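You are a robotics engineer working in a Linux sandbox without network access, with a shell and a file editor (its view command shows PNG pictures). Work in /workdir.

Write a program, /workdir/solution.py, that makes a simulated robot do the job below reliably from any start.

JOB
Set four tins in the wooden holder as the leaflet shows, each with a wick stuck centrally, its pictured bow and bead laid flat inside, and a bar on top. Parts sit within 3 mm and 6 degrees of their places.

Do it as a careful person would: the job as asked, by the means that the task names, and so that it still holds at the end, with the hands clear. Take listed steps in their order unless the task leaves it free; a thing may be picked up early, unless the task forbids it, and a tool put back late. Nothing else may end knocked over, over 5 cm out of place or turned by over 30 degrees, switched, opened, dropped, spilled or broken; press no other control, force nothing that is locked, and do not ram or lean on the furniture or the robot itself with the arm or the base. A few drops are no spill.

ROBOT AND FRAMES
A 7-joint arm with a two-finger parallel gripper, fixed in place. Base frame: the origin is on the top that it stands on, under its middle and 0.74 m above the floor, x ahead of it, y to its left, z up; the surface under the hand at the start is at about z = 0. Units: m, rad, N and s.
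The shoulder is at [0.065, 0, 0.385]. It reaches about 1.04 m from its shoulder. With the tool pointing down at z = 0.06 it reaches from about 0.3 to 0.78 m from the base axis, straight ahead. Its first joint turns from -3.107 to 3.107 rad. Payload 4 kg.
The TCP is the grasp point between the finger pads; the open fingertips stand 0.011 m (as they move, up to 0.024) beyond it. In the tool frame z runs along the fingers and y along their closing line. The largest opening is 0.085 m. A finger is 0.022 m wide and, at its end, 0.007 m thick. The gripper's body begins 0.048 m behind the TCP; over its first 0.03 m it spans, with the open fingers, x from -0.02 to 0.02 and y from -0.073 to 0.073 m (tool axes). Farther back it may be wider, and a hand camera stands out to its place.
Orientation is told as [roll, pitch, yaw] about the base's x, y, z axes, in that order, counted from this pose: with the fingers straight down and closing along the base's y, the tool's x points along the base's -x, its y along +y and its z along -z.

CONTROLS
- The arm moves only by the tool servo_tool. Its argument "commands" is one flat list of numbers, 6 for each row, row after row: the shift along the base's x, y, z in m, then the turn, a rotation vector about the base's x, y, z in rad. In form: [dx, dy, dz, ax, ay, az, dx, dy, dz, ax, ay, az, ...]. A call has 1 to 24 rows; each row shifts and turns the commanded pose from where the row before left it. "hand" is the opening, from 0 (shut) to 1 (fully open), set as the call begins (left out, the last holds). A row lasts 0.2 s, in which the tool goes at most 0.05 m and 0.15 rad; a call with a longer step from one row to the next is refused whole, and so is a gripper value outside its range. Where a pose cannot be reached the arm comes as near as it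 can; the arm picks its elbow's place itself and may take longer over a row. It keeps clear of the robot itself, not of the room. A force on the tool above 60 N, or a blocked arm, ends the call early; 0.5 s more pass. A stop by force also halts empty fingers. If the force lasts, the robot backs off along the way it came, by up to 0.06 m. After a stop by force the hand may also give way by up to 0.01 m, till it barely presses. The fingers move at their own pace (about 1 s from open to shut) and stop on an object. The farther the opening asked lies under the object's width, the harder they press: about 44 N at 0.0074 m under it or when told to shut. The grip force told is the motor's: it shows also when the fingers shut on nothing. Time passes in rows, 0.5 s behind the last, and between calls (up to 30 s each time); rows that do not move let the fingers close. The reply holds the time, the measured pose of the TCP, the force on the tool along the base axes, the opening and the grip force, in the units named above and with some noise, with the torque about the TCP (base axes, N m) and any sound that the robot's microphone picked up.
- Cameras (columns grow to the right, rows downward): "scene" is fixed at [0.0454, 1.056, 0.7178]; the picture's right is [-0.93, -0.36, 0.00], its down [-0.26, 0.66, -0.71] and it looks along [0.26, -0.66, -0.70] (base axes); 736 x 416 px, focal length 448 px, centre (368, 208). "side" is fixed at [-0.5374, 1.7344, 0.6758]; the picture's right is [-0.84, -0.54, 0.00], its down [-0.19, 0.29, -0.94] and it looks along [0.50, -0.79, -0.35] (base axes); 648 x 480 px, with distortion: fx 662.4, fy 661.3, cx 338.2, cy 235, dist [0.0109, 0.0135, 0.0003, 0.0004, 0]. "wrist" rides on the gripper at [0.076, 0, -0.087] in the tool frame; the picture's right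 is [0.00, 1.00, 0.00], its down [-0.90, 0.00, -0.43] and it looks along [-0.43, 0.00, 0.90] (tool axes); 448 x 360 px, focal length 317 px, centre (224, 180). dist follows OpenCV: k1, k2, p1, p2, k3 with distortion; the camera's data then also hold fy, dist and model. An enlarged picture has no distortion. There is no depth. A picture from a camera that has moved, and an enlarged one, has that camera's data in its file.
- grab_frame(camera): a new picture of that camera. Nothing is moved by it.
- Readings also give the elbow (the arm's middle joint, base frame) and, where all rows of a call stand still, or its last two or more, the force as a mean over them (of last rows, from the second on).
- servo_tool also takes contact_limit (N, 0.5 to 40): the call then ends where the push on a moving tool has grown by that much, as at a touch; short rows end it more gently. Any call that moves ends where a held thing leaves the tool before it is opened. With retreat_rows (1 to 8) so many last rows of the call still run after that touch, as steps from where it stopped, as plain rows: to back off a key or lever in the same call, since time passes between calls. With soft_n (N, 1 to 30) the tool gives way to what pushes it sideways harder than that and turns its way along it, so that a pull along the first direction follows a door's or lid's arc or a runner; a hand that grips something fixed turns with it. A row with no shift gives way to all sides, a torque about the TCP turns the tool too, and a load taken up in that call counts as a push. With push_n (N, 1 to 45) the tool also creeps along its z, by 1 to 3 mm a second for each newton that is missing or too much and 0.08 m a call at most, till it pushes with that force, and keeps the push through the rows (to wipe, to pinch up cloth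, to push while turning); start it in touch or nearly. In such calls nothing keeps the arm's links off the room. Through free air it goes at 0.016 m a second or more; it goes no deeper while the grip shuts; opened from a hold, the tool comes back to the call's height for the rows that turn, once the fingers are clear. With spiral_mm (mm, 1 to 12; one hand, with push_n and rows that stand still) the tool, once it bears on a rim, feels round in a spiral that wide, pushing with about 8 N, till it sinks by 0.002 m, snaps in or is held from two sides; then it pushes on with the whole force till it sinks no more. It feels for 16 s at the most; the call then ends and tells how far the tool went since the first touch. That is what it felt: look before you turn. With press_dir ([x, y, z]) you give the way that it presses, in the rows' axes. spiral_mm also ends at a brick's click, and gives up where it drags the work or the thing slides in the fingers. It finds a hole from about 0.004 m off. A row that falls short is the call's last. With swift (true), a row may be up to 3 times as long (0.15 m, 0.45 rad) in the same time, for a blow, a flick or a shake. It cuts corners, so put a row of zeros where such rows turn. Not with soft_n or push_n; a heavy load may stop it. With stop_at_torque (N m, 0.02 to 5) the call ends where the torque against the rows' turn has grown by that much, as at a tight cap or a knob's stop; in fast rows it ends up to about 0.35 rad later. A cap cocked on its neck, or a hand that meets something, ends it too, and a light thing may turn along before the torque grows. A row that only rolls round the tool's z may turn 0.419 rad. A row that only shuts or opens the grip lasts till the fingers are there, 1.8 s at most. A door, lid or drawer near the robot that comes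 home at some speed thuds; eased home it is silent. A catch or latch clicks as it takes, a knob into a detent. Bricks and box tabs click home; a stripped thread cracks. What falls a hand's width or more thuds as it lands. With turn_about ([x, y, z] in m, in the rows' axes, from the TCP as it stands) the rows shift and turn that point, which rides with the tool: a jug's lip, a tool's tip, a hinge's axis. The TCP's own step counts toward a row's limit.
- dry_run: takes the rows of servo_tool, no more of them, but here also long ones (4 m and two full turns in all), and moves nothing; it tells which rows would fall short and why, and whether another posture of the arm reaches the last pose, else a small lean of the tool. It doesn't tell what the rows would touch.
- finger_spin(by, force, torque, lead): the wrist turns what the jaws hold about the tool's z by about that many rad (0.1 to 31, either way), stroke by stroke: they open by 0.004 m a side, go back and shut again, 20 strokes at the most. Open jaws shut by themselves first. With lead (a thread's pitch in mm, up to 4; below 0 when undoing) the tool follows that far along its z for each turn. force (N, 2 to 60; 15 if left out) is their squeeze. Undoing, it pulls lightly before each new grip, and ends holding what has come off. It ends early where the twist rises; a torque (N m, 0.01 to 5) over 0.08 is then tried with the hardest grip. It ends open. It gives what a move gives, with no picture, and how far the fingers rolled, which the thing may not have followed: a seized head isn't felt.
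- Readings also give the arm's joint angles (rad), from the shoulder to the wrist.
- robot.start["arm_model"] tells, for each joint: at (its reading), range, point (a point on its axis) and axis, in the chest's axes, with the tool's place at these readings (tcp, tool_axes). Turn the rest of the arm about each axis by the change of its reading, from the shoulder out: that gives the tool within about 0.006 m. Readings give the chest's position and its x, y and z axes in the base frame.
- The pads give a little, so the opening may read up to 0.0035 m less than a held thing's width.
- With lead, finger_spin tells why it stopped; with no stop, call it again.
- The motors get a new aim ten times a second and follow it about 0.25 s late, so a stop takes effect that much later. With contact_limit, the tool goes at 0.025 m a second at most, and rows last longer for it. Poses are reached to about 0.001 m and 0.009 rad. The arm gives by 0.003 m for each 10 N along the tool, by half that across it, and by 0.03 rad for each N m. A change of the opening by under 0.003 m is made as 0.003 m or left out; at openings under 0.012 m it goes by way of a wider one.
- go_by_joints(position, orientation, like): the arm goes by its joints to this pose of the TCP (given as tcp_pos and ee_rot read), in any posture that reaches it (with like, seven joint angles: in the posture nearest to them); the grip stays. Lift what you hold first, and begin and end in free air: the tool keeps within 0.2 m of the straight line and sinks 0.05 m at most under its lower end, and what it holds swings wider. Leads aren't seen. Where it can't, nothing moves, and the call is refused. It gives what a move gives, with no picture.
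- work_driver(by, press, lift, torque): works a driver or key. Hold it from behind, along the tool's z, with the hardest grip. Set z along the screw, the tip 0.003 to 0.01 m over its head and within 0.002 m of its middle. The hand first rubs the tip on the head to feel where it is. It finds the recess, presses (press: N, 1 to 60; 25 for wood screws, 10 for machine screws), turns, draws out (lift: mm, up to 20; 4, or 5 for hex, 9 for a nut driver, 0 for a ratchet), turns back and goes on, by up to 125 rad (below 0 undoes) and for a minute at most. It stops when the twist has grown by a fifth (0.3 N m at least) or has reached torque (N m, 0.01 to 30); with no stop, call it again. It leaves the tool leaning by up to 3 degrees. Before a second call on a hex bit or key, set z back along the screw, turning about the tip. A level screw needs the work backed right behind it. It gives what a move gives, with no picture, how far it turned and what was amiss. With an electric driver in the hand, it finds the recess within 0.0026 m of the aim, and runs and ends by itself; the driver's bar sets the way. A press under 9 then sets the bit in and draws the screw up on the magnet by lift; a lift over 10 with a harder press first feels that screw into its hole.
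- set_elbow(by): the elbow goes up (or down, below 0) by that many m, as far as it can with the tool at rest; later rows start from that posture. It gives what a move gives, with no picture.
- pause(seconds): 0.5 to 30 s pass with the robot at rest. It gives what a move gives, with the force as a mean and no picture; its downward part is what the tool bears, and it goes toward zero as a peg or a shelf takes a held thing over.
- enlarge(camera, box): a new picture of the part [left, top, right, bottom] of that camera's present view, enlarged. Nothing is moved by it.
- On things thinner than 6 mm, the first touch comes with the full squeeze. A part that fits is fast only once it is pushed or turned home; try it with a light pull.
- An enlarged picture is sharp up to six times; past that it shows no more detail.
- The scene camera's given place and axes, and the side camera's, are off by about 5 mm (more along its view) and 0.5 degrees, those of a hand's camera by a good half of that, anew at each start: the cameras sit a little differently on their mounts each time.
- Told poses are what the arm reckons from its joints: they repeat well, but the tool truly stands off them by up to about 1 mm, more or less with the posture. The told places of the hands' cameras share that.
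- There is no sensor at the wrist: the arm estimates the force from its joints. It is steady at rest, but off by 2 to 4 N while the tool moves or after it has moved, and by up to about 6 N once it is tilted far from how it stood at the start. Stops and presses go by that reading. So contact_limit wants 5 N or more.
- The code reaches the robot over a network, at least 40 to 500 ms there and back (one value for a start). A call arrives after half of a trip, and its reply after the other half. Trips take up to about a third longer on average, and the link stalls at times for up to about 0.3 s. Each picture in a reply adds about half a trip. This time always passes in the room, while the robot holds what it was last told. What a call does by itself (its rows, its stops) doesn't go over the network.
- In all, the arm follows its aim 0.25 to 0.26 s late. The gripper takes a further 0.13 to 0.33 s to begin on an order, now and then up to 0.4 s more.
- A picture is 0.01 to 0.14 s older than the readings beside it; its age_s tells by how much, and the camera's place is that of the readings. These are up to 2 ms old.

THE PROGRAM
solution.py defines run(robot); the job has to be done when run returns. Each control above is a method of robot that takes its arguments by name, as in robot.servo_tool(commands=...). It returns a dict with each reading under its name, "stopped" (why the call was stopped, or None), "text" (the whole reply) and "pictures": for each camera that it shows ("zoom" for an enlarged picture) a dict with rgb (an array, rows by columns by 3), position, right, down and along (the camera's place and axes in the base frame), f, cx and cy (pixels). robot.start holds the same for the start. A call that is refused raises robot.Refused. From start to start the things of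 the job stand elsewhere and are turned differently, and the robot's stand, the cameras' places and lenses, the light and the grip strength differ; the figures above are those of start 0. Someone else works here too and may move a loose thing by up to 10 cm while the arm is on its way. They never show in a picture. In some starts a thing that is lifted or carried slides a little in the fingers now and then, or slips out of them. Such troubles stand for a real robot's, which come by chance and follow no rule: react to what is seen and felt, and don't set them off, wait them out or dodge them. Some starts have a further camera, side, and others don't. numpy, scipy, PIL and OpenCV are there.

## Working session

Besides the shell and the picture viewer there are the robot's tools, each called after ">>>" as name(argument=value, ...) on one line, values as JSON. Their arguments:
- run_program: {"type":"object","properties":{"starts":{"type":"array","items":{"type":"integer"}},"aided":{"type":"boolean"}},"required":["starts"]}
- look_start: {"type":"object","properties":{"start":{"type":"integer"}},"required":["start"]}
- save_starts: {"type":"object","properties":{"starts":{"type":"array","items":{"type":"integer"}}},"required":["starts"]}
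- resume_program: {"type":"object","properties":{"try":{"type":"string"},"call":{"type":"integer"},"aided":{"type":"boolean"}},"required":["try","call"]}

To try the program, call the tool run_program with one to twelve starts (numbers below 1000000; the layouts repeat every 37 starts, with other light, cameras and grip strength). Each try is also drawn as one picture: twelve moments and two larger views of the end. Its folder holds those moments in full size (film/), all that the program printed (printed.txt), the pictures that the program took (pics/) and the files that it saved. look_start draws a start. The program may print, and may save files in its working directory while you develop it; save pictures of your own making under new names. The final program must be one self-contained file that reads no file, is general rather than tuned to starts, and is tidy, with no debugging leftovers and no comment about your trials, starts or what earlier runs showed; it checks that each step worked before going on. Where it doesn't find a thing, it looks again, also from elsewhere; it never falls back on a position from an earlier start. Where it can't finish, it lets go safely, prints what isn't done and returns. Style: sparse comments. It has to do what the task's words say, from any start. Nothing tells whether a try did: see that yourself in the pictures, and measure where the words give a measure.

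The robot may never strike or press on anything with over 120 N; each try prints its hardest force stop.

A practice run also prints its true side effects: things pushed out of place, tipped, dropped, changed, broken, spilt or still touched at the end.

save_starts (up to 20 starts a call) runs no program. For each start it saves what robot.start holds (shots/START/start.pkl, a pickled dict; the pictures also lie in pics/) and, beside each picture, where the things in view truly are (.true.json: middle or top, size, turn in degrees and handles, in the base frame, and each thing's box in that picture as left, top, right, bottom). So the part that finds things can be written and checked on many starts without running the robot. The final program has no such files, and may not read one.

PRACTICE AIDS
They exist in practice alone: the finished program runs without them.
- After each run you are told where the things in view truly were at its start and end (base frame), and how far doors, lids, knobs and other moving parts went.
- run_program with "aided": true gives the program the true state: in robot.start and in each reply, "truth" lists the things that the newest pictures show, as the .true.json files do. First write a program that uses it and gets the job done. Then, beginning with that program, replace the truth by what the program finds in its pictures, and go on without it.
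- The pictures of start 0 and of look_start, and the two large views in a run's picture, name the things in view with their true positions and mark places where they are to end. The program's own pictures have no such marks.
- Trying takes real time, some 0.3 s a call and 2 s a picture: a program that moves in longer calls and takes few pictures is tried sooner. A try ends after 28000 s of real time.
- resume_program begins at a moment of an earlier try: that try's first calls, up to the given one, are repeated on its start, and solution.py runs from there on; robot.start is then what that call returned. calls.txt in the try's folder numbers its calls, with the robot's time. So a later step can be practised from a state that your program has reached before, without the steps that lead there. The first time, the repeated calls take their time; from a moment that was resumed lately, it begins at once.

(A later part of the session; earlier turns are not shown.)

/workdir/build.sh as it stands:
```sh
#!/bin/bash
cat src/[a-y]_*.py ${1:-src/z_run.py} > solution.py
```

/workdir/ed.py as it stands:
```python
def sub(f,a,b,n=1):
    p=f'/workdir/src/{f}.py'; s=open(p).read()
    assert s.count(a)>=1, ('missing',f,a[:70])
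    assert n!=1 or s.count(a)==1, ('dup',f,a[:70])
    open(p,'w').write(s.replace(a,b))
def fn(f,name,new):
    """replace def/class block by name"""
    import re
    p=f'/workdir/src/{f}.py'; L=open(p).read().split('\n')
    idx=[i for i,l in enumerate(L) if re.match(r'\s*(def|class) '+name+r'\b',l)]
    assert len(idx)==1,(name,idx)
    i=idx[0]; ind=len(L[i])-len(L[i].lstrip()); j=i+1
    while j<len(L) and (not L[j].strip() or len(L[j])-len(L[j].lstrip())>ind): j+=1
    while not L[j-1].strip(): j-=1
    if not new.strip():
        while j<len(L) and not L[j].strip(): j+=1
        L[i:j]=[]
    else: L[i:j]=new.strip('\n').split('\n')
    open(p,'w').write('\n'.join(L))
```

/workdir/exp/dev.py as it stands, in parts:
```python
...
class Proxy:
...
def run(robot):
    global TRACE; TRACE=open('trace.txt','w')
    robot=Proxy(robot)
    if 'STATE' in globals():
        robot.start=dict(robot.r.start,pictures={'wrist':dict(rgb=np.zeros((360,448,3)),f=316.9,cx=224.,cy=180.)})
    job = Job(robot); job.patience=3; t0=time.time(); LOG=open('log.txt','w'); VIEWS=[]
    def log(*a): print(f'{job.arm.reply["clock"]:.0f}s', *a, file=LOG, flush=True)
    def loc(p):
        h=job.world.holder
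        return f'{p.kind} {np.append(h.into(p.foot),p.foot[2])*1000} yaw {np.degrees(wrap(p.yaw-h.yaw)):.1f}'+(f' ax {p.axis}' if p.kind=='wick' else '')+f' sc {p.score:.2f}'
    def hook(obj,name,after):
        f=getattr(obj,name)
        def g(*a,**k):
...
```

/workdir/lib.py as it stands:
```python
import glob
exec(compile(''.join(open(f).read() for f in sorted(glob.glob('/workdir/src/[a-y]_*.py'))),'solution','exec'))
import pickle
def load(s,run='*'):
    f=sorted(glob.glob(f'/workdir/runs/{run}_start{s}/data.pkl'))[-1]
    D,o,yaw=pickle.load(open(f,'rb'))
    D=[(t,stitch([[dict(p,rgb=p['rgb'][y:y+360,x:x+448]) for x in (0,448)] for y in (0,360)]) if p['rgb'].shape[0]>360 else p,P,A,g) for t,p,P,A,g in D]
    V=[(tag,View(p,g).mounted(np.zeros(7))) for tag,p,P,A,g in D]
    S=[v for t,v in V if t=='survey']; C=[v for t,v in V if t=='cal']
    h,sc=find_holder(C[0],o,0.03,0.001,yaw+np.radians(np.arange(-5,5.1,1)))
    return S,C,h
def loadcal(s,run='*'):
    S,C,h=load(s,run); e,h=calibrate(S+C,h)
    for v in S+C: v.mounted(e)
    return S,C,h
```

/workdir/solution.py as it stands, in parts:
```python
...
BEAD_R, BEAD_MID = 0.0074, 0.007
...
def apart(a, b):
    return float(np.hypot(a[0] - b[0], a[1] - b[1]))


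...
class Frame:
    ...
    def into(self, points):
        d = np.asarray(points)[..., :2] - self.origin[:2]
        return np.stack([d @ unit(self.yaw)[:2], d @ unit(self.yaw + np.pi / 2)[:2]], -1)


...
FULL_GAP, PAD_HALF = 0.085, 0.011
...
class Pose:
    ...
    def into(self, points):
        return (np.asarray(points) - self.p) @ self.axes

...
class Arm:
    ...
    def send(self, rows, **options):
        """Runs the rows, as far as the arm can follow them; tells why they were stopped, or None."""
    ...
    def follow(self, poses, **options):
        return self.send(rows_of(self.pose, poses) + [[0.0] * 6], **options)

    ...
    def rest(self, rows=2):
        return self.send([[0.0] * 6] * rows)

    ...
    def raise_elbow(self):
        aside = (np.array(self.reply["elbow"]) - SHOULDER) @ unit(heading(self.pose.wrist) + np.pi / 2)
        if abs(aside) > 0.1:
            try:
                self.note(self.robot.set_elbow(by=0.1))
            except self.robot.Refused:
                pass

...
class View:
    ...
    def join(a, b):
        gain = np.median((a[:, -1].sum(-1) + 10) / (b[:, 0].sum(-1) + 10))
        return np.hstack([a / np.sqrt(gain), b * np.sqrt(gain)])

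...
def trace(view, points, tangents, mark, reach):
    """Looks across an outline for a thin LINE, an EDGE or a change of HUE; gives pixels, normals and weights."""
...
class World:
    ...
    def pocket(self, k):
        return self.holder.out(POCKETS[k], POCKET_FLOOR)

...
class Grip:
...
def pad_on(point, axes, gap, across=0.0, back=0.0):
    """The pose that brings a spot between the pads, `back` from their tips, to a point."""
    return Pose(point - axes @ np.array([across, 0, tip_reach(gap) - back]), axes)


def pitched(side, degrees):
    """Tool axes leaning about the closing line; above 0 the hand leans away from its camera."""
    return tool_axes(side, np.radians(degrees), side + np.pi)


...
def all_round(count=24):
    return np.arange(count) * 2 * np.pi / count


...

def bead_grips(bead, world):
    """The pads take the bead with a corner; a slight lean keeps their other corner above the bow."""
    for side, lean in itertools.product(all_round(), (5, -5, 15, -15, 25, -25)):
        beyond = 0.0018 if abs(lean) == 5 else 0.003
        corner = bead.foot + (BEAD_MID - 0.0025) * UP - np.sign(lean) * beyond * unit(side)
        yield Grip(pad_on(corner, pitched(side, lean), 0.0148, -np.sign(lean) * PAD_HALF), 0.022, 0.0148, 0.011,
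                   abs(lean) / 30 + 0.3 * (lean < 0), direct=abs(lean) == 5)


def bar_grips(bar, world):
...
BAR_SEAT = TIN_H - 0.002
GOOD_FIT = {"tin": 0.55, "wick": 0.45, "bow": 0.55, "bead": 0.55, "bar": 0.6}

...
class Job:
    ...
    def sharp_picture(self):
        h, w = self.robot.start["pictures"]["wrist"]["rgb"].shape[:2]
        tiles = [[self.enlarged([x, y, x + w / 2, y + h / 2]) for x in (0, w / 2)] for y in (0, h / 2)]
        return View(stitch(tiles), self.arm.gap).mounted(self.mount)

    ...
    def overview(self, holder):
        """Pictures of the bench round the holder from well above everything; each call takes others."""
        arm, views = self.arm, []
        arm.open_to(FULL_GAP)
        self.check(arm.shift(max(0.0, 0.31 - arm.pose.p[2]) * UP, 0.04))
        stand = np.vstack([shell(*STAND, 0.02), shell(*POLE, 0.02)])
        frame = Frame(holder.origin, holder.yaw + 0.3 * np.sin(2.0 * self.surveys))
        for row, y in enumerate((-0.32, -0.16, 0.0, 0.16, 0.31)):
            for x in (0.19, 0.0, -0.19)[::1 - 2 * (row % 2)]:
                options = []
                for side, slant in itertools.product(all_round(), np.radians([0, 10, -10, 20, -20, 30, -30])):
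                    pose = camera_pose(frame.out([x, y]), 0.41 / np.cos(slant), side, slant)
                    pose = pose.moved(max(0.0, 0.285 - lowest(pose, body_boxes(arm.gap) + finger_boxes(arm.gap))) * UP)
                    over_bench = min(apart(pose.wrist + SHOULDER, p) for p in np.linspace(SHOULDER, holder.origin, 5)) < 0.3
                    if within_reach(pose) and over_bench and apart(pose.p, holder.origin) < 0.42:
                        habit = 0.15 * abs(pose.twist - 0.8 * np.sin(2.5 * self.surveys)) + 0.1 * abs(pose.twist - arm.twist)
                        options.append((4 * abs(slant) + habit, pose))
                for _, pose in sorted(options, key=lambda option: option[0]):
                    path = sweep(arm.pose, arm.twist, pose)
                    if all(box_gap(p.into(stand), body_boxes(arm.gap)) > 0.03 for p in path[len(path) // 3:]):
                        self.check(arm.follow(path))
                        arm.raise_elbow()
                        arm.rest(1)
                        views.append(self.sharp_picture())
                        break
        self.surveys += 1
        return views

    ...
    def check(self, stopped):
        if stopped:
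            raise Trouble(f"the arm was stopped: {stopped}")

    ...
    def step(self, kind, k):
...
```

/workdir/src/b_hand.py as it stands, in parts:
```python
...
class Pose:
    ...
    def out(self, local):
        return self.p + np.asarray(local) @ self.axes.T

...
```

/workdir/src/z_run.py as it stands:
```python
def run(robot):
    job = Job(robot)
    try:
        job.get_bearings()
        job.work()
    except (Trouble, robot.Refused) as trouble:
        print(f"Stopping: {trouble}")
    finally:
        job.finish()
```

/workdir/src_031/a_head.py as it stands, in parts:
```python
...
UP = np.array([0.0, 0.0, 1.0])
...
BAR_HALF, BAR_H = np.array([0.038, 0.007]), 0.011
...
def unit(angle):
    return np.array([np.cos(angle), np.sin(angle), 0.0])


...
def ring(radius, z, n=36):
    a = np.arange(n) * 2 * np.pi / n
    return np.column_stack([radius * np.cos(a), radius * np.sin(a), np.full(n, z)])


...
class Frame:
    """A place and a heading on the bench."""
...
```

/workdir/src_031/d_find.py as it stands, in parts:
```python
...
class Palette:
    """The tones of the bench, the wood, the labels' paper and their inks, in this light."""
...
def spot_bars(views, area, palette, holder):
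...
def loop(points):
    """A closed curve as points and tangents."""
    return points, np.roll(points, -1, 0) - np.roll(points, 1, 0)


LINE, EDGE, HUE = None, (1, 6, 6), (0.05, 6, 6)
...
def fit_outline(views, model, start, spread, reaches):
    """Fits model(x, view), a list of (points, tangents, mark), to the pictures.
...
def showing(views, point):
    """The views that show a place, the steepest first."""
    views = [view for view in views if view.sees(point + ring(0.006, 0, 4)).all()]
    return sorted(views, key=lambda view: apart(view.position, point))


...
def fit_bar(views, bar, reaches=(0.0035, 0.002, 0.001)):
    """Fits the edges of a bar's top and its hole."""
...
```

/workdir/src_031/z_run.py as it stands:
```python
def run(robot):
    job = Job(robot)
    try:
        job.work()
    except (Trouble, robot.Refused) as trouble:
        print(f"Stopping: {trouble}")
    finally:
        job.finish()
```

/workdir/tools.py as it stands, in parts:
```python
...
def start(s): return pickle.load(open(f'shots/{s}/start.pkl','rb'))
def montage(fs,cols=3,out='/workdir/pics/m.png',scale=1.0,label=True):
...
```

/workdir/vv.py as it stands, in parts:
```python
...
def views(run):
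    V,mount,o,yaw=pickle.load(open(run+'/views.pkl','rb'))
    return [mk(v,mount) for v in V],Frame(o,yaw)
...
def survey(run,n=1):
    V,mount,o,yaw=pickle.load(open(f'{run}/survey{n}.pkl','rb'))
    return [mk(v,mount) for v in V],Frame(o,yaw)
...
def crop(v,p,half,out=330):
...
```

View /workdir/runs/038_start1/film.png

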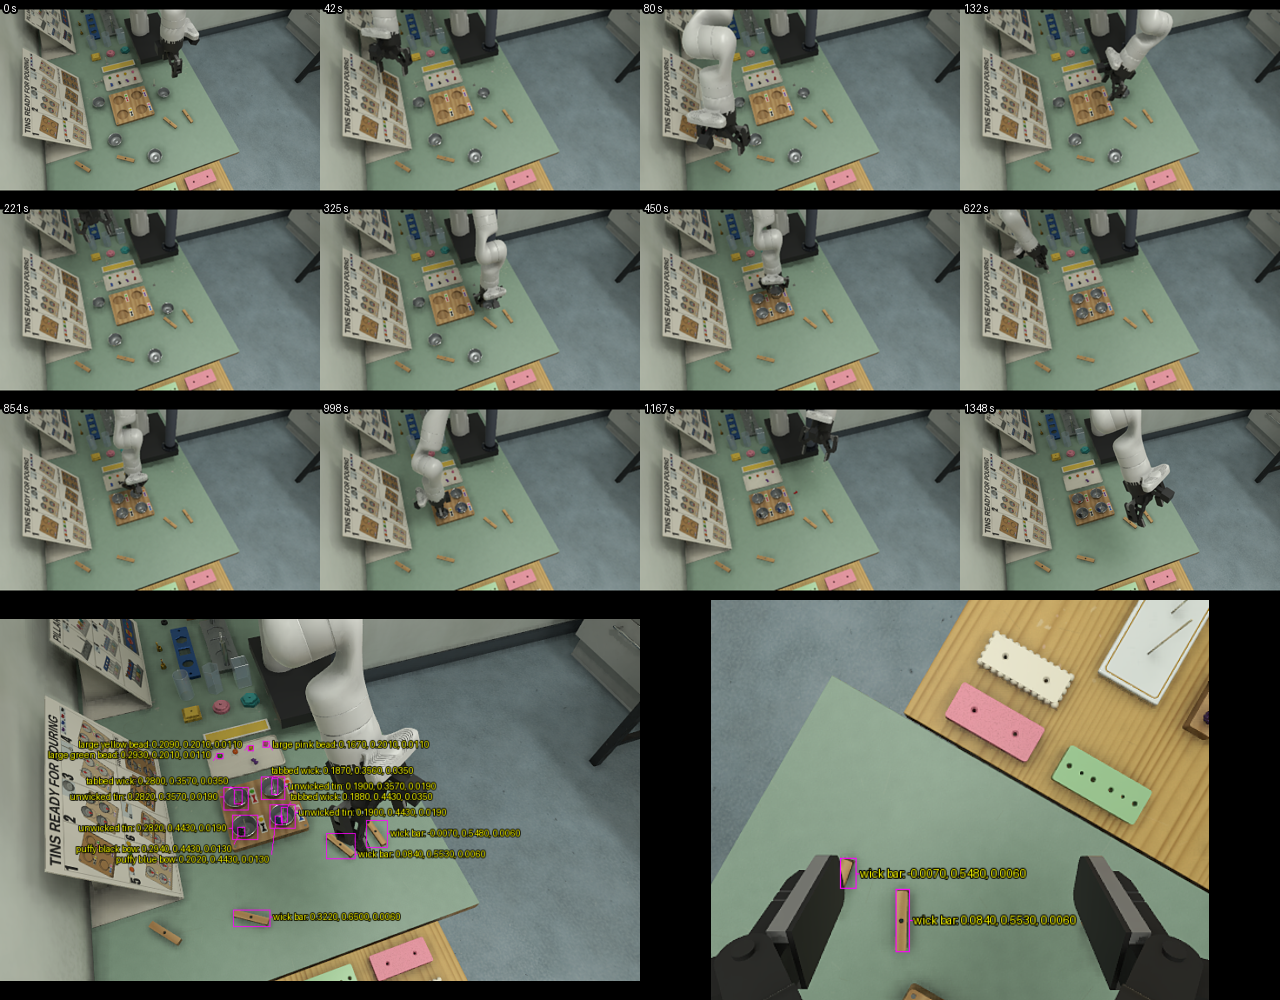

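```bash
cd /workdir; for s in 0 1 2 3 4 5; do echo == $s; ./lg 038 $s 250 | awk '/took gap/{n=0;f=1;next} f&&/look/{n++; if(($4=="tin"&&$0~/ (2[0-9]|3[0-9])\.[0-9]* ?\] yaw/)||($4!="tin")){match($0,/ d \[[^]]*\] [-0-9.]*/); t=$NF; printf "%s%s t%s; ", $4, substr($0,RSTART+2,RLENGTH-2), t; f=0}} /parked/{f=0}'; echo; done; for s in 3 4; do grep -A22 STOCK runs/038_start$s/log.txt | grep -E 'STOCK| bar ' | grep -v PLAN| cut -c1-100; done; tail -5 runs/038_start3/trace.txt | cut -c1-200
```

```text
== 0
tin [0.23 0.07] 0.0 t0; tin [0. 0.39] 0.0 t0; tin [-0.32 0.28] 0.0 t0; tin [0.22 0.76] 0.0 t0; wick [-0.8 0.46] 0.0 t0; wick [-0.31 0.44] 0.0 t0; wick [-0.38 0.6 ] 0.0 t0; wick [0.28 0.83] 0.0 t0; bow [ 0.28 -0.33] -0.2 t1; bow [-0.2 -0.18] -0.5 t0; bow [0.09 0.29] -0.0 t0; bow [-0.32 -0.17] 0.1 t0; bead [-0.28 -0.43] 0.0 t0; bead [ 0.15 -0.28] 0.0 t0; bead [0.06 0.21] 0.0 t1; bead [0.34 0.41] 0.0 t0; bar [-0.71 -0.09] -1.0 t0; bar [-0.43 0.42] -0.2 t0; bar [-0.3 1.12] -0.2 t0; bar [-0.54 0.52] 0.6 t0; 
== 1
tin [-0.55 0.44] 0.0 t0; tin [0.18 1.35] 0.0 t0; tin [-0.56 0.99] 0.0 t0; tin [-0.46 0.97] 0.0 t0; wick [-0.56 0.38] 0.0 t0; wick [-0.82 1. ] 0.0 t0; wick [-0.11 0.76] 0.0 t0; wick [-0.75 0.02] 0.0 t0; bow [0.78 0.19] -0.3 t0; bow [1.05 0.17] -0.0 t0; bow [-0.07 0.41] 0.1 t0; 
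== 2
tin [0.26 0.56] 0.0 t0; tin [ 0.45 -0.01] 0.0 t0; tin [0.29 0.06] 0.0 t0; tin [ 0.11 -0.45] 0.0 t0; wick [ 0.2 -0.04] 0.0 t0; wick [-0.78 0.35] 0.0 t0; wick [-0.98 0.95] 0.0 t0; wick [0.49 0.64] 0.0 t0; bow [ 0.14 -0.8 ] -0.1 t0; bow [-0.05 -0.66] 0.0 t0; bow [ 0.47 -0.16] -0.2 t0; bow [1.7 0.41] -0.1 t0; bead [-0.04 -0.22] 0.0 t1; bead [ 0.89 -0.02] 0.0 t1; bead [ 0.3 -0.36] 0.0 t1; bead [-0.32 -0.41] 0.0 t37; bar [-0.46 0.81] -0.6 t0; bar [0.11 0.84] -0.7 t0; bar [-0.72 -0.15] -1.4 t0; bar [0.34 0.19] -0.1 t0; 
== 3
tin [-0.23 0.68] 0.0 t0; tin [0.49 0.44] 0.0 t0; tin [-0.25 1.18] 0.0 t0; tin [0.73 0.54] 0.0 t0; wick [-0.37 0.79] 0.0 t0; wick [-0.22 0.63] 0.0 t0; wick [-0.23 0.79] 0.0 t0; wick [0.19 0.54] 0.0 t0; bow [0.58 0.05] -0.2 t1; bow [0.62 0.43] 0.1 t0; bow [0.75 0.15] 0.1 t0; bow [0.23 0.11] 0.0 t0; bead [0.12 0.93] 0.0 t1; bead [-0.02 0.24] 0.0 t1; bead [-0.39 -0.06] 0.0 t1; bead [-0.06 0.04] 0.0 t23; bar [-0.22 0.3 ] -0.2 t0; bar [-0.59 0.96] -0.5 t0; bar [-0.01 0.61] 0.1 t0; 
== 4
tin [0.22 1.05] 0.0 t0; tin [-0.3 0.51] 0.0 t0; tin [-0.24 0.99] 0.0 t0; tin [-0.24 1.07] 0.0 t0; wick [-0.23 0.88] 0.0 t0; wick [-1.3 1. ] 0.0 t0; wick [0.29 0.98] 0.0 t0; wick [-0.21 0.79] 0.0 t0; bow [0.48 0.52] -0.2 t0; bow [0.27 0.3 ] -0.0 t0; bow [0.44 0.26] 0.0 t0; bow [0.24 0.45] -0.3 t0; bead [-0.1 -0.04] 0.0 t0; bead [-0.03 1.34] 0.0 t2; bead [-0.52 0.16] 0.0 t1; bead [-0.1 0.04] 0.0 t0; bar [-1.21 1.82] 0.0 t0; bar [0.26 1.39] 0.3 t0; bar [-0.34 0.72] 0.6 t0; bar [-0.73 0.69] 0.1 t0; 
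== 5
tin [0.25 0.09] 0.0 t0; tin [0.59 0.37] 0.0 t0; tin [ 0.75 -0.15] 0.0 t0; tin [0.95 0.68] 0.0 t0; wick [0.8 0.63] 0.0 t0; wick [0.79 0.1 ] 0.0 t0; wick [0.02 0.55] 0.0 t0; wick [0.59 0.83] 0.0 t0; bow [0.35 0.07] -0.1 t0; bow [ 0.36 -0.41] 0.1 t0; bow [ 0.71 -0.46] -0.0 t0; bow [ 1.24 -0.19] -0.3 t0; bead [ 1.75 -0.54] 0.0 t2; bead [ 0.25 -0.68] 0.0 t0; bead [0.35 0.13] 0.0 t1; bead [ 0.27 -0.17] 0.0 t0; bar [-0.11 -0.18] -1.4 t0; bar [1.06 0.38] -0.2 t0; bar [1.1 0.21] -1.0 t1; bar [0.44 0.54] 0.0 t0; 
122s STOCK 112 
    bar [162.72 104.84   0.  ] yaw 58.1 sc 0.67 
    bar [150.61 -21.47   0.  ] yaw 15.5 sc 0.66 
    bar [ 93.97 305.72   0.  ] yaw 17.5 sc 0.64 
1276s STOCK 621
!! bar 4: no bar was found
!! Not done: bead 1, bead 2, bead 3, bar 4
126s STOCK 136 
    bar [132.92 121.48   0.  ] yaw 9.4 sc 0.71 
    bar [ 20.03 140.24   0.  ] yaw 162.6 sc 0.62 
    bar [235.05 302.81   0.  ] yaw 42.5 sc 0.62 
1375s STOCK 710 
    bar [ 52.28 235.75   0.  ] yaw 175.0 sc 0.63
1398s   look #168 bar [ 52.54 236.62   0.  ] yaw 174.9 sc 0.85 d [0.26 0.87] -0.1 TRUE [ 52.9 237.1 
1429s   look #171 bar [-180.43  121.03    0.  ] yaw -90.1 sc 1.00 d [-0.43  1.03] -0.1 TRUE [-180.06
1443s   look #173 bar [-48.09 -42.22  71.9 ] yaw -90.0 sc 0.78 d [-0.73  0.69] 0.1 TRUE [-47.   -42.
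1459s INSPECT #175 3 | tin [-0.45 -0.23] 0.0 m0.17 s0.86 t0 | wick [-1.99 -0.11] 0.0 m0.66 s0.94 t0 
1053 1342s servo 7 [-181.9   35.3    0.9    0.8    4.7  263.9] -> [258.4 434.3 300.3] [   -2.   445. -2623.] q [ 1.48  0.33  0.17  1.95  0.47  0.61 -1.16] F [ 2.  2. -2.] 0.0852 
1054 1343s servo 1 [0. 0. 0. 0. 0. 0.] -> [258.4 434.2 299.9] [   -2.   443. -2623.] q [ 1.48  0.33  0.17  1.95  0.47  0.61 -1.16] F [ 1.  2. -2.] 0.0852 
1059 1345s servo 7 [-173.5   31.3   -0.1    3.9    0.9  527.7] -> [257.4 434.7 299.7] [   -2.   443. -2616.] q [ 1.48  0.33  0.17  1.95  0.47  0.6  -1.15] F [-1.  2. -1.] 0.0852 stopped in row 2: the 
1060 1347s servo 3 [ 0.  0. 40.  0.  0.  0.] -> [257.3 434.8 340. ] [   -2.   443. -2616.] q [ 1.46  0.27  0.14  1.88  0.42  0.73 -1.09] F [ 0.  2. -2.] 0.0852 
1061 1348s servo 1 [0. 0. 0. 0. 0. 0.] -> [257.4 434.9 339.5] [   -2.   443. -2616.] q [ 1.46  0.27  0.14  1.88  0.42  0.72 -1.09] F [ 0.  2. -2.] 0.0852 
```

```bash
cd /workdir; ./lg 038 1 250 | grep -E 'feel.*(True|-1[23]\.)|PLAN' | cut -c1-70 | head -50; python - <<'E'
from vv import *
for s in (3,4,0):
    V,h=survey(f'runs/038_start{s}',1)
    pal=Palette(V,h)
    sp=spot_bars(V,(h,0.45),pal,h)
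    for b in sp[:6]:
        vs=showing(V,b.foot+0.01*UP)[:4]
        bar=b
        def model(x, view):
            frame, top = Frame(x, x[2]), bar.foot[2] + BAR_H
            sides = frame.out(list(itertools.product(np.linspace(-0.034, 0.034, 16), (-BAR_HALF[1], BAR_HALF[1]))), top)
            ends = frame.out(list(itertools.product((-BAR_HALF[0], BAR_HALF[0]), (-0.004, 0, 0.004))), top)
            return [(sides, np.tile(unit(x[2]), (len(sides), 1)), EDGE), (*loop(frame.out([0, 0], top) + ring(0.003, 0, 20)), EDGE),
                (ends, np.tile(unit(x[2] + np.pi / 2), (len(ends), 1)), EDGE)]
        x, shares = fit_outline(vs, model, [*bar.foot[:2], bar.yaw], np.array([0.01, 0.01, 0.2]), (0.0035,0.002,0.001))
        print(s,b.foot*1000,round(b.score,2),len(vs),np.round(shares,2))
    if s==3:
        ims=[]
        for v in showing(V,np.array([.405,.669,0.01]))[:4]:
            im,mark=crop(v,np.array([.405,.669,0.01]),0.05); ims.append(im)
        montage(ims,4)
E
```

```text
141s PLAN 0 tin [-177.88 -7.76 0. ] yaw -0.0 sc 0.95 cost 0.0 DTrue RF
278s PLAN 0 tin [-164.16 84.12 0. ] yaw -0.0 sc 0.92 cost 0.0 DTrue RF
335s feel [ 0.2 -0.09 -12.6 ] True z 40.5 F [0.8 0.1 0.5]
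344s PLAN 1 tin [139.71 -57.93 0. ] yaw -0.0 sc 0.95 cost 0.0 DTrue RF
377s feel [ 0.12 -0.06 -13.4 ] True z 39.4 F [1.2 3.2 2. ]
386s PLAN 2 tin [107.88 157.7 0. ] yaw -0.0 sc 0.92 cost 0.0 DTrue RFa
413s feel [ 0.36 -0.27 -12.9 ] False z 39.8 F [0.6 0.1 4.6]
422s PLAN 3 tin [-33.6 282.56 0. ] yaw -0.0 sc 0.92 cost 0.0 DTrue RFa
454s feel [ 0.33 0.02 -13.4 ] False z 39.1 F [ 0. -0.8 5.1]
463s PLAN 0 wick [-151.99 -82.16 0. ] yaw -0.0 ax [0. 0. 1.] sc 0.97 c
495s feel [-0. -0. -9.] True z 64.7 F [-0.4 -0.3 2.1]
503s feel [-0. -0. -9.] True z 64.3 F [0.1 0.3 1. ]
523s PLAN 1 wick [ 137.15 -176.13 0. ] yaw -0.0 ax [0. 0.01 1. ] sc 0.
556s feel [-0. -0. -9.] True z 64.7 F [0.1 0.1 1.2]
566s feel [-0. -0. -9.] True z 64.7 F [-0.5 1.4 1.1]
574s feel [-0. -0. -9.] True z 64.3 F [0. 0.6 0.9]
595s PLAN 2 wick [ 50.19 -313.13 0. ] yaw -0.0 ax [-0. 0.01 1. ] sc 0.
626s PLAN 2 wick [ 160. -280. 0.] yaw -30.0 ax [0. 0. 1.] sc 0.96 cost
660s feel [-0. -0. -9.] True z 64.4 F [ 1.7 -0.5 1.1]
681s PLAN 3 wick [ 99.07 -196.05 6.4 ] yaw -0.4 ax [ 0.99 -0.01 -0.1 ]
692s PLAN 3 wick [ 100.51 -195.71 6.34] yaw -0.6 ax [ 0.99 -0.01 -0.11
705s feel [ 0.26 -0.26 -12.44] False z 24.6 F [1.1 0.2 0.6]
727s PLAN 3 wick [-213.51 -43.38 7.5 ] yaw 60.0 ax [ 0.5 0.86 -0.12] s
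734s PLAN 3 wick [-213.23 -42.37 6.62] yaw 60.3 ax [ 0.49 0.86 -0.11] 
750s feel [-0. -0. -2.] True z 25.3 F [1.3 0.9 0.9]
781s PLAN 3 wick [-260. -40. 0.] yaw -150.0 ax [0. 0. 1.] sc 0.94 cost
816s feel [-0. -0. -9.] True z 64.2 F [ 0.9 0.2 -1. ]
825s feel [-0. -0. -9.] True z 64.1 F [ 0.6 0.4 -0.7]
837s feel [-0. -0. -9.] True z 63.9 F [ 0.1 -0.1 0.2]
851s feel [-0. -0. -9.] True z 63.7 F [ 0.3 -0.6 0.2]
871s PLAN 0 bow [ 57.2 -153.1 4. ] yaw -0.1 sc 0.86 cost 0.0 DTrue RFa
929s feel [-0. -0. -8.] True z 41.2 F [2.2 0.2 1.3]
944s PLAN 1 bow [ 15.21 -153.45 4. ] yaw 10.0 sc 0.82 cost 0.0 DTrue R
958s feel [ 0.32 0.03 -13.93] False z 30.0 F [ 0.6 0. -0.2]
1002s feel [-0. -0. -8.] True z 40.4 F [1. 0.5 0.4]
1026s feel [-0. -0. -8.] True z 40.3 F [1. 0.2 0.9]
1053s feel [-0. -0. -8.] True z 40.6 F [0.7 0. 0.1]
1064s PLAN 2 bow [ -68.96 -153.13 4. ] yaw -14.8 sc 0.85 cost 0.8 DFal
1081s feel [ -5.19 1.58 -13.25] False z 32.4 F [ 1. 0.1 -0.1]
1203s PLAN 2 bow [-144.01 -32.39 0. ] yaw -63.2 sc 0.85 cost 0.0 DTrue
3 [447.88 553.61   0.  ] 0.96 4 [0.57 0.65 0.78]
3 [435.83 427.61   0.  ] 0.92 4 [0.84 0.6  0.88]
3 [378.95 754.63   0.  ] 0.9 4 [0.8  0.66 0.83]
3 [405.92 667.62   0.  ] 0.9 4 [0.74 0.57 0.88]
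3 [699.84 456.01   0.  ] 0.53 2 [0.41 0.   0.44]
3 [  9.99 868.77   0.  ] 0.52 1 [0.5  0.   0.33]
4 [337.6 684.4   0. ] 0.95 4 [0.58 0.59 0.75]
4 [520.63 750.33   0.  ] 0.95 4 [0.61 0.64 0.86]
4 [418.56 570.37   0.  ] 0.93 4 [0.63 0.64 0.92]
4 [306.07 588.41   0.  ] 0.91 4 [0.66 0.6  0.9 ]
4 [686.94 259.77   0.  ] 0.62 1 [0.72 0.   0.52]
4 [733.5  415.75   0.  ] 0.58 1 [0.41 0.2  0.  ]
0 [466.73 700.66   0.  ] 0.95 4 [1.   1.   0.88]
0 [348.32 553.59   0.  ] 0.93 4 [0.94 0.99 1.  ]
0 [250.81 568.53   0.  ] 0.91 4 [0.98 0.99 1.  ]
0 [271.86 499.54   0.  ] 0.91 4 [0.79 0.91 1.  ]
0 [-40.35 818.84   0.  ] 0.53 1 [0.5  0.09 0.5 ]
0 [645.53 226.78   0.  ] 0.51 2 [0.43 0.   0.33]
```

View /workdir/pics/m.png

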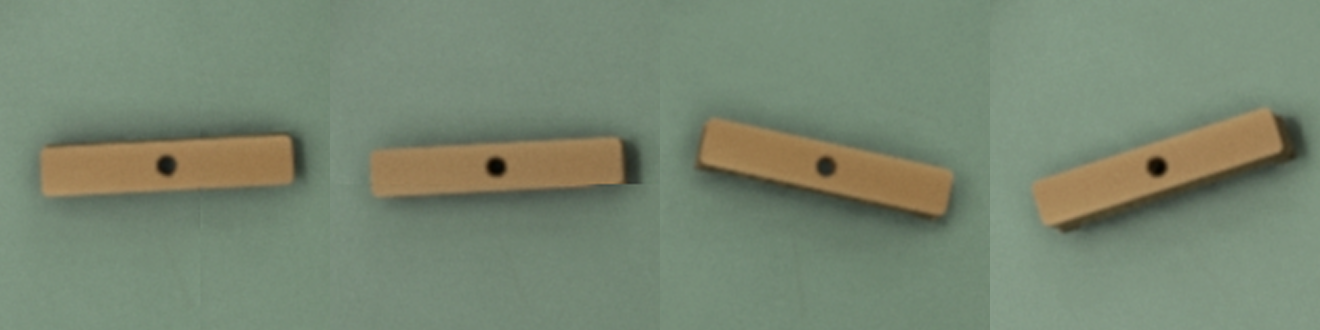

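```bash
cd /workdir; grep mount runs/038_start[0-5]/log.txt | cut -c1-150; python - <<'E'
from vv import *
for s in (3,4,0,5):
    V,h=survey(f'runs/038_start{s}',1)
    pal=Palette(V,h)
    sp=spot_bars(V,(h,0.45),pal,h)
    for b in sp[:3]:
        vs=showing(V,b.foot+0.01*UP)[:4]
        a=fit_bar(vs,b)
        print(s,a.foot[:2]*1000,round(a.score,2),*[f'{(f.foot-a.foot)[:2]*1000} {f.score:.2f}' for f in [fit_bar([v],a) for v in vs]])
E
./tr 038 3 1 30
```

```text
runs/038_start0/log.txt:85s mount [-0.29  0.61 -4.    0.96  4.    0.94 -0.35] [235.96 400.76   0.  ] 0.024205779580048367
runs/038_start0/log.txt:137s mount [-0.46  0.29 -4.35 -0.15  4.28  0.86  0.06] [235.92 400.52   0.  ] 0.03644242414815919
runs/038_start1/log.txt:93s mount [-0.01  0.13 -6.04  1.5   1.47 -4.22 -0.49] [235.03 399.47   0.  ] 0.031855032935107545
runs/038_start1/log.txt:141s mount [-0.17 -0.5  -7.06  0.37  1.98 -4.14  0.48] [235.07 399.65   0.  ] 0.020586970519763978
runs/038_start2/log.txt:94s mount [-2.38  0.72 -2.44 -2.   -0.89  3.31 -0.21] [520.39 116.05   0.  ] 315.02942399728124
runs/038_start2/log.txt:146s mount [-2.39  0.93 -2.97 -1.38 -0.98  3.09  0.24] [520.43 116.13   0.  ] 315.0173173862298
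runs/038_start3/log.txt:74s mount [-0.66 -0.33 -3.72  4.95  5.15  1.45 -0.39] [286.   450.28   0.  ] -0.0378408850572761
runs/038_start3/log.txt:122s mount [-0.31  0.21 -4.04  5.8   4.05  0.87 -0.12] [285.84 450.17   0.  ] -0.02145099589165629
runs/038_start4/log.txt:80s mount [ 0.08 -0.    3.83 -3.45  6.93 -2.26  0.43] [284.47 448.35   0.  ] 0.030146536747709802
runs/038_start4/log.txt:126s mount [ 1.94  1.23  2.23  1.47  3.23 -1.2   0.85] [285.01 448.92   0.  ] -0.022346869941980412
runs/038_start5/log.txt:75s mount [ 0.47 -0.41 -2.17 -2.86  4.35 -1.   -0.24] [236.61 450.63   0.  ] -0.011997878838771268
runs/038_start5/log.txt:124s mount [ 0.99  0.2  -2.72 -1.71  2.85 -1.03  0.15] [236.52 450.46   0.  ] -0.029579718353024337
3 [448.77 554.59] 0.57 [-0.15 -0.43] 0.50 [-0.18 -1.19] 0.50 [0.06 0.02] 0.50 [-0.79  0.2 ] 0.78
3 [436.51 428.76] 0.6 [ 0.49 -0.47] 0.45 [ 0.1  -0.65] 0.45 [-0.48 -0.65] 0.50 [-0.27  0.03] 0.80
3 [379.95 755.81] 0.66 [0.76 0.19] 0.60 [0.09 0.01] 0.50 [-0.05  0.21] 0.66 [ 0.31 -0.54] 0.35
4 [337.7  684.51] 0.58 [-0.49 -0.06] 0.50 [-0.53 -0.04] 0.69 [0.31 0.02] 0.45 [ 0.08 -0.13] 0.50
4 [520.18 751.63] 0.61 [0.69 0.71] 0.50 [ 0.52 -0.41] 0.53 [0.46 0.06] 0.97 [-0.02 -1.  ] 0.68
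4 [418.36 570.49] 0.63 [0.37 0.01] 0.50 [ 0.18 -0.65] 0.50 [-0.38 -0.32] 0.50 [0.54 0.65] 0.80
0 [467.25 701.47] 1.0 [ 0.57 -0.05] 0.91 [ 0.54 -0.31] 1.00 [0.05 0.36] 1.00 [-0.06 -0.26] 1.00
0 [348.38 554.54] 0.94 [-0.14 -0.19] 0.95 [-0.22 -0.12] 0.90 [0.03 0.29] 0.75 [ 0.06 -0.18] 1.00
0 [250.14 568.55] 0.98 [-0.36 -0.12] 1.00 [0.08 0.34] 0.90 [ 0.6  -0.41] 0.53 [-0.61  0.05] 1.00
5 [438.27 748.02] 0.88 [0.16 0.17] 0.97 [ 0.42 -0.36] 1.00 [-0.38  0.24] 1.00 [-0.32 -0.67] 0.97
5 [375.35 463.51] 0.94 [0.48 0.27] 0.97 [-0.36  0.02] 1.00 [0.29 0.56] 1.00 [ 0.33 -0.38] 1.00
5 [ 32.57 384.76] 0.77 [-0.17  0.42] 0.56 [-0.08 -0.16] 1.00 [0.38 0.1 ] 1.00 [ 0.18 -0.91] 1.00
1 1s 1 [0 0 0 0 0 0] -> [59.8 455.8 334.1] [0 0 0] q [1.51 0.42 -0.09 1.57 0.04 1.16 1.54] F [0 0 -0] 0.0852 
2 2s 1 [0 0 0 0 0 0] -> [59.8 455.8 334.1] [0 0 0] q [1.51 0.42 -0.09 1.57 0.04 1.16 1.54] F [0 0 -0] 0.0852 
3 8s 24 [386.7 -331.7 -34.2 718.5 -98.5 -2532.5] -> [446.8 124.1 299.7] [-2 445 -2615] q [0.68 0.14 0.53 2.24 -0.57 0.42 0.85] F [-1 1 -1] 0.0852 
4 9s 1 [0 0 0 0 0 0] -> [446.8 124.1 299.7] [0 445 -2613] q [0.68 0.14 0.53 2.24 -0.57 0.42 0.84] F [-1 1 -1] 0.0852 
9 13s 13 [-154.6 -14.7 0.2 29.8 72.6 1302.2] -> [292.1 109.8 299.9] [4 443 -1314] q [0.34 0.1 0.45 2.27 -0.55 1.02 2.29] F [0 1 -2] 0.0852 
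10 14s 1 [0 0 0 0 0 0] -> [292 109.8 299.9] [2 443 -1314] q [0.34 0.1 0.45 2.27 -0.54 1.02 2.29] F [0 1 -1] 0.0852 
15 19s 16 [-167.4 38.4 0 -118.2 71.9 1571.9] -> [124.4 147.8 299.9] [2 445 263] q [0.83 0.1 0.09 2.26 -0.23 1.19 2.79] F [2 -1 -1] 0.0852 
16 20s 1 [0 0 0 0 0 0] -> [124.3 147.7 299.7] [-2 447 262] q [0.83 0.11 0.09 2.26 -0.22 1.19 2.79] F [2 -1 -0] 0.0852 
21 24s 9 [-2.8 136.4 0.2 19 -4.6 -786.3] -> [121.9 284.5 299.6] [-2 447 -524] q [0.92 0.14 0.04 2.22 -0.56 0.95 2.11] F [-0 -0 -1] 0.0852 
22 25s 1 [0 0 0 0 0 0] -> [121.9 284.3 299.6] [-2 447 -524] q [0.92 0.14 0.04 2.22 -0.56 0.95 2.11] F [-0 -1 -2] 0.0852 
27 29s 11 [162.1 -16 0.3 19.8 -38.5 -1047] -> [284.3 268.5 299.3] [2 443 -1571] q [0.74 0.1 0.22 2.27 -0.69 0.66 1.57] F [0 -1 -1] 0.0852 
28 30s 1 [0 0 0 0 0 0] -> [284 268.5 299.3] [2 443 -1569] q [0.74 0.1 0.22 2.27 -0.69 0.66 1.57] F [0 -0 -1] 0.0852 
```

```bash
cd /workdir; python - <<'E'
from ed import *
sub('g_job','"bar": 0.6}','"bar": 0.4}')
fn('f_grips','bead_grips','''
def bead_grips(bead, world):
    """The pads take the bead with a corner; a slight lean keeps their other corner above the bow."""
    for side, lean in itertools.product(all_round(), (10, -10, 18, -18, 26, -26)):
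        beyond, below = (0.0018, 0.002) if abs(lean) == 10 else (0.003, 0.0025)
        corner = bead.foot + (BEAD_MID - below) * UP - np.sign(lean) * beyond * unit(side)
        yield Grip(pad_on(corner, pitched(side, lean), 0.0148, -np.sign(lean) * PAD_HALF), 0.022, 0.0148, 0.011,
                   abs(lean) / 30 + 0.3 * (lean < 0), direct=abs(lean) == 10)
''')
sub('g_job',"""                        self.check(arm.follow(path))
                        arm.raise_elbow()
                        arm.rest(1)
                        views.append(self.sharp_picture())
                        break""","""                        arm.follow(path)
                        arm.raise_elbow()
                        arm.rest(1)
                        views.append(self.sharp_picture())
                        break""")
E
cat > res.sh <<'E'
#!/bin/bash
# res.sh RUN "STARTS" KINDk EXPFILE
./build.sh exp/dev.py; cat $4 >> solution.py; echo 'STATES={}' >> solution.py
for s in $2; do f=$(ls runs/$1_start$s/state_$3_*.pkl | head -1); n=${f##*_}; n=${n%.pkl}; echo $f
python - >> solution.py <<P
import zlib,base64,re
t=[l for l in open('runs/$1_start$s/trace.txt') if int(l.split()[0])<=$n][-1].split()[1][:-1]
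print('STATES[%s]='%t,base64.b64encode(zlib.compress(open('$f','rb').read())))
P
done; ls -la solution.py
E
python - <<'E'
p='/workdir/exp/dev.py'; s=open(p).read()
s=s.replace("""    if 'STATE' in globals():
        robot.start=""","""    if 'STATES' in globals():
        globals()['STATE']=STATES[min(STATES,key=lambda t:abs(t-robot.r.start['clock']))]
        robot.start=""")
open(p,'w').write(s)
E
cat > exp/watch.py <<'E'
def experiment(job,log):
    arm=job.arm; send=arm.send; cur=[None]; last=[None]
    def tr(k):
        job.robot.grab_frame(camera='wrist'); T=job.robot.truth; T=T.get('things',[]) if isinstance(T,dict) else T
        f=Frame(job.world.pocket(k),job.holder.yaw)
        return ' '.join(f"{t['name'].split()[-1]}{np.round(f.into(np.array(t['centre']))*1000,1)}z{t['centre'][2]*1000:.0f}t{t['tilt']}" for t in sorted(T,key=lambda t:t['name'].split()[-1]) if apart(t['centre'],f.origin)<0.03 and t['name'].split()[-1] in('bead','tin','bow','bar'))
    def watched(rows,**o):
        r=send(rows,**o)
        if cur[0] is not None and arm.pose.p[2]<0.115 and apart(arm.pose.p,job.world.pocket(cur[0]))<0.03:
            s=tr(cur[0]); log('   W',np.round(np.sum(rows,0)[:3]*1000,1),'z',round(arm.pose.p[2]*1000,1),'gap',arm.gap,'Fz',arm.force[2],bool(r),s if s!=last[0] else '='); last[0]=s
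        return r
    arm.send=watched
    for kind in('bead','bar'):
        for k in range(4):
            cur[0]=k; job.step(kind,k)
E
./res.sh 038 "5 2" bead0 exp/watch.py
```

```text
runs/038_start5/state_bead0_628.pkl
runs/038_start2/state_bead0_589.pkl
-rw-r--r-- 1 agent agent 1099763 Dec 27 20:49 solution.py
```

>>> resume_program(try="038_start5", call=628, aided=true)

```text
start 5: the program crashed; ended at 1152 s after 257 calls; force stops 0; side effects: none; picture: runs/039_start5/film.png
truly, at the start (base frame, m): unwicked tin middle [0.151, 0.612, 0.013], turned 170.0 degrees; tabbed wick middle [0.115, 0.343, 0.027], turned 168.0 degrees; puffy black bow middle [0.251, 0.297, 0.008], turned -80.0 degrees; large yellow bead middle [0.209, 0.251, 0.011], turned -90.0 degrees; wick bar middle [0.438, 0.747, 0.006], turned 74.0 degrees; unwicked tin middle [0.137, 0.772, 0.013], turned 146.0 degrees; tabbed wick middle [0.401, 0.3, 0.027], turned -107.0 degrees; puffy red bow middle [0.167, 0.297, 0.008], turned -105.0 degrees; large green bead middle [0.293, 0.251, 0.011], turned -90.0 degrees; wick bar middle [0.375, 0.463, 0.006], turned -29.0 degrees; unwicked tin middle [0.266, 0.701, 0.013], turned 91.0 degrees; tabbed wick middle [0.064, 0.284, 0.027], turned 19.0 degrees; puffy blue bow middle [0.293, 0.297, 0.008], turned -90.0 degrees; large pink bead middle [0.167, 0.251, 0.011], turned -90.0 degrees; wick bar middle [0.316, 0.797, 0.006], turned 42.0 degrees; unwicked tin middle [0.366, 0.628, 0.013], turned 19.0 degrees
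truly, at the end (base frame, m): unwicked tin middle [0.279, 0.464, 0.028], turned 178.0 degrees; tabbed wick middle [0.277, 0.463, 0.044], turned -152.0 degrees; puffy black bow middle [0.286, 0.471, 0.022], turned -9.0 degrees; large yellow bead middle [0.263, 0.465, 0.024], turned 20.0 degrees; wick bar middle [0.438, 0.747, 0.006], turned 74.0 degrees; unwicked tin middle [0.19, 0.407, 0.019], turned 134.0 degrees; tabbed wick middle [0.28, 0.407, 0.035], turned -74.0 degrees; puffy red bow middle [0.294, 0.406, 0.013], turned -92.0 degrees; large green bead middle [0.293, 0.251, 0.011], turned -90.0 degrees; wick bar middle [0.375, 0.463, 0.006], turned -29.0 degrees; unwicked tin middle [0.282, 0.407, 0.019], turned 78.0 degrees; tabbed wick middle [0.188, 0.407, 0.035], turned 19.0 degrees; puffy blue bow middle [0.202, 0.493, 0.013], turned -89.0 degrees; large pink bead middle [0.176, 0.494, 0.016], turned 74.0 degrees; wick bar middle [0.316, 0.797, 0.006], turned 42.0 degrees; unwicked tin middle [0.19, 0.493, 0.019], turned 33.0 degrees
bead 2: the tin is not in its place
Traceback (most recent call last):
  File "solution.py", line 2061, in run
    experiment(job,log)
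    ~~~~~~~~~~^^^^^^^^^
  File "solution.py", line 2083, in experiment
    cur[0]=k; job.step(kind,k)
              ~~~~~~~~^^^^^^^^
  File "solution.py", line 2037, in dumped
    PK(open(f'state_{kind}{k}_{robot.n}.pkl','wb')).dump({a:getattr(job,a) for a in('mount','world','done','holder','ghosts','surveys','play')}); step(kind,k)
                                                                                                                                                  ~~~~^^^^^^^^
  File "solution.py", line 1961, in step
    self.confirm(k)
    ~~~~~~~~~~~~^^^
  File "solution.py", line 1898, in confirm
    self.inspect(k)
    ~~~~~~~~~~~~^^^
  File "solution.py", line 2022, in g
    r=f(*a,**k); after(r,*a,**k); return r
  File "solution.py", line 1342, in inspect
    view = self.close_up(tin.middle, 0.05 if bar else 0.034)
                         ^^^^^^^^^^
AttributeError: 'NoneType' object has no attribute 'middle'

During handling of the above exception, another exception occurred:

Traceback (most recent call last):
  File "solution.py", line 2066, in run
    job.finish()
    ~~~~~~~~~~^^
  File "solution.py", line 1983, in finish
    if not part or self.misfit(part, k) > 1]
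                   ~~~~~~~~~~~^^^^^^^^^
  File "solution.py", line 1862, in misfit
    place = self.done["tin"][k].foot + PLACE[part.kind] * unit(self.world.holder.yaw)
            ^^^^^^^^^^^^^^^^^^^^^^^^
AttributeError: 'NoneType' object has no attribute 'foot'
```

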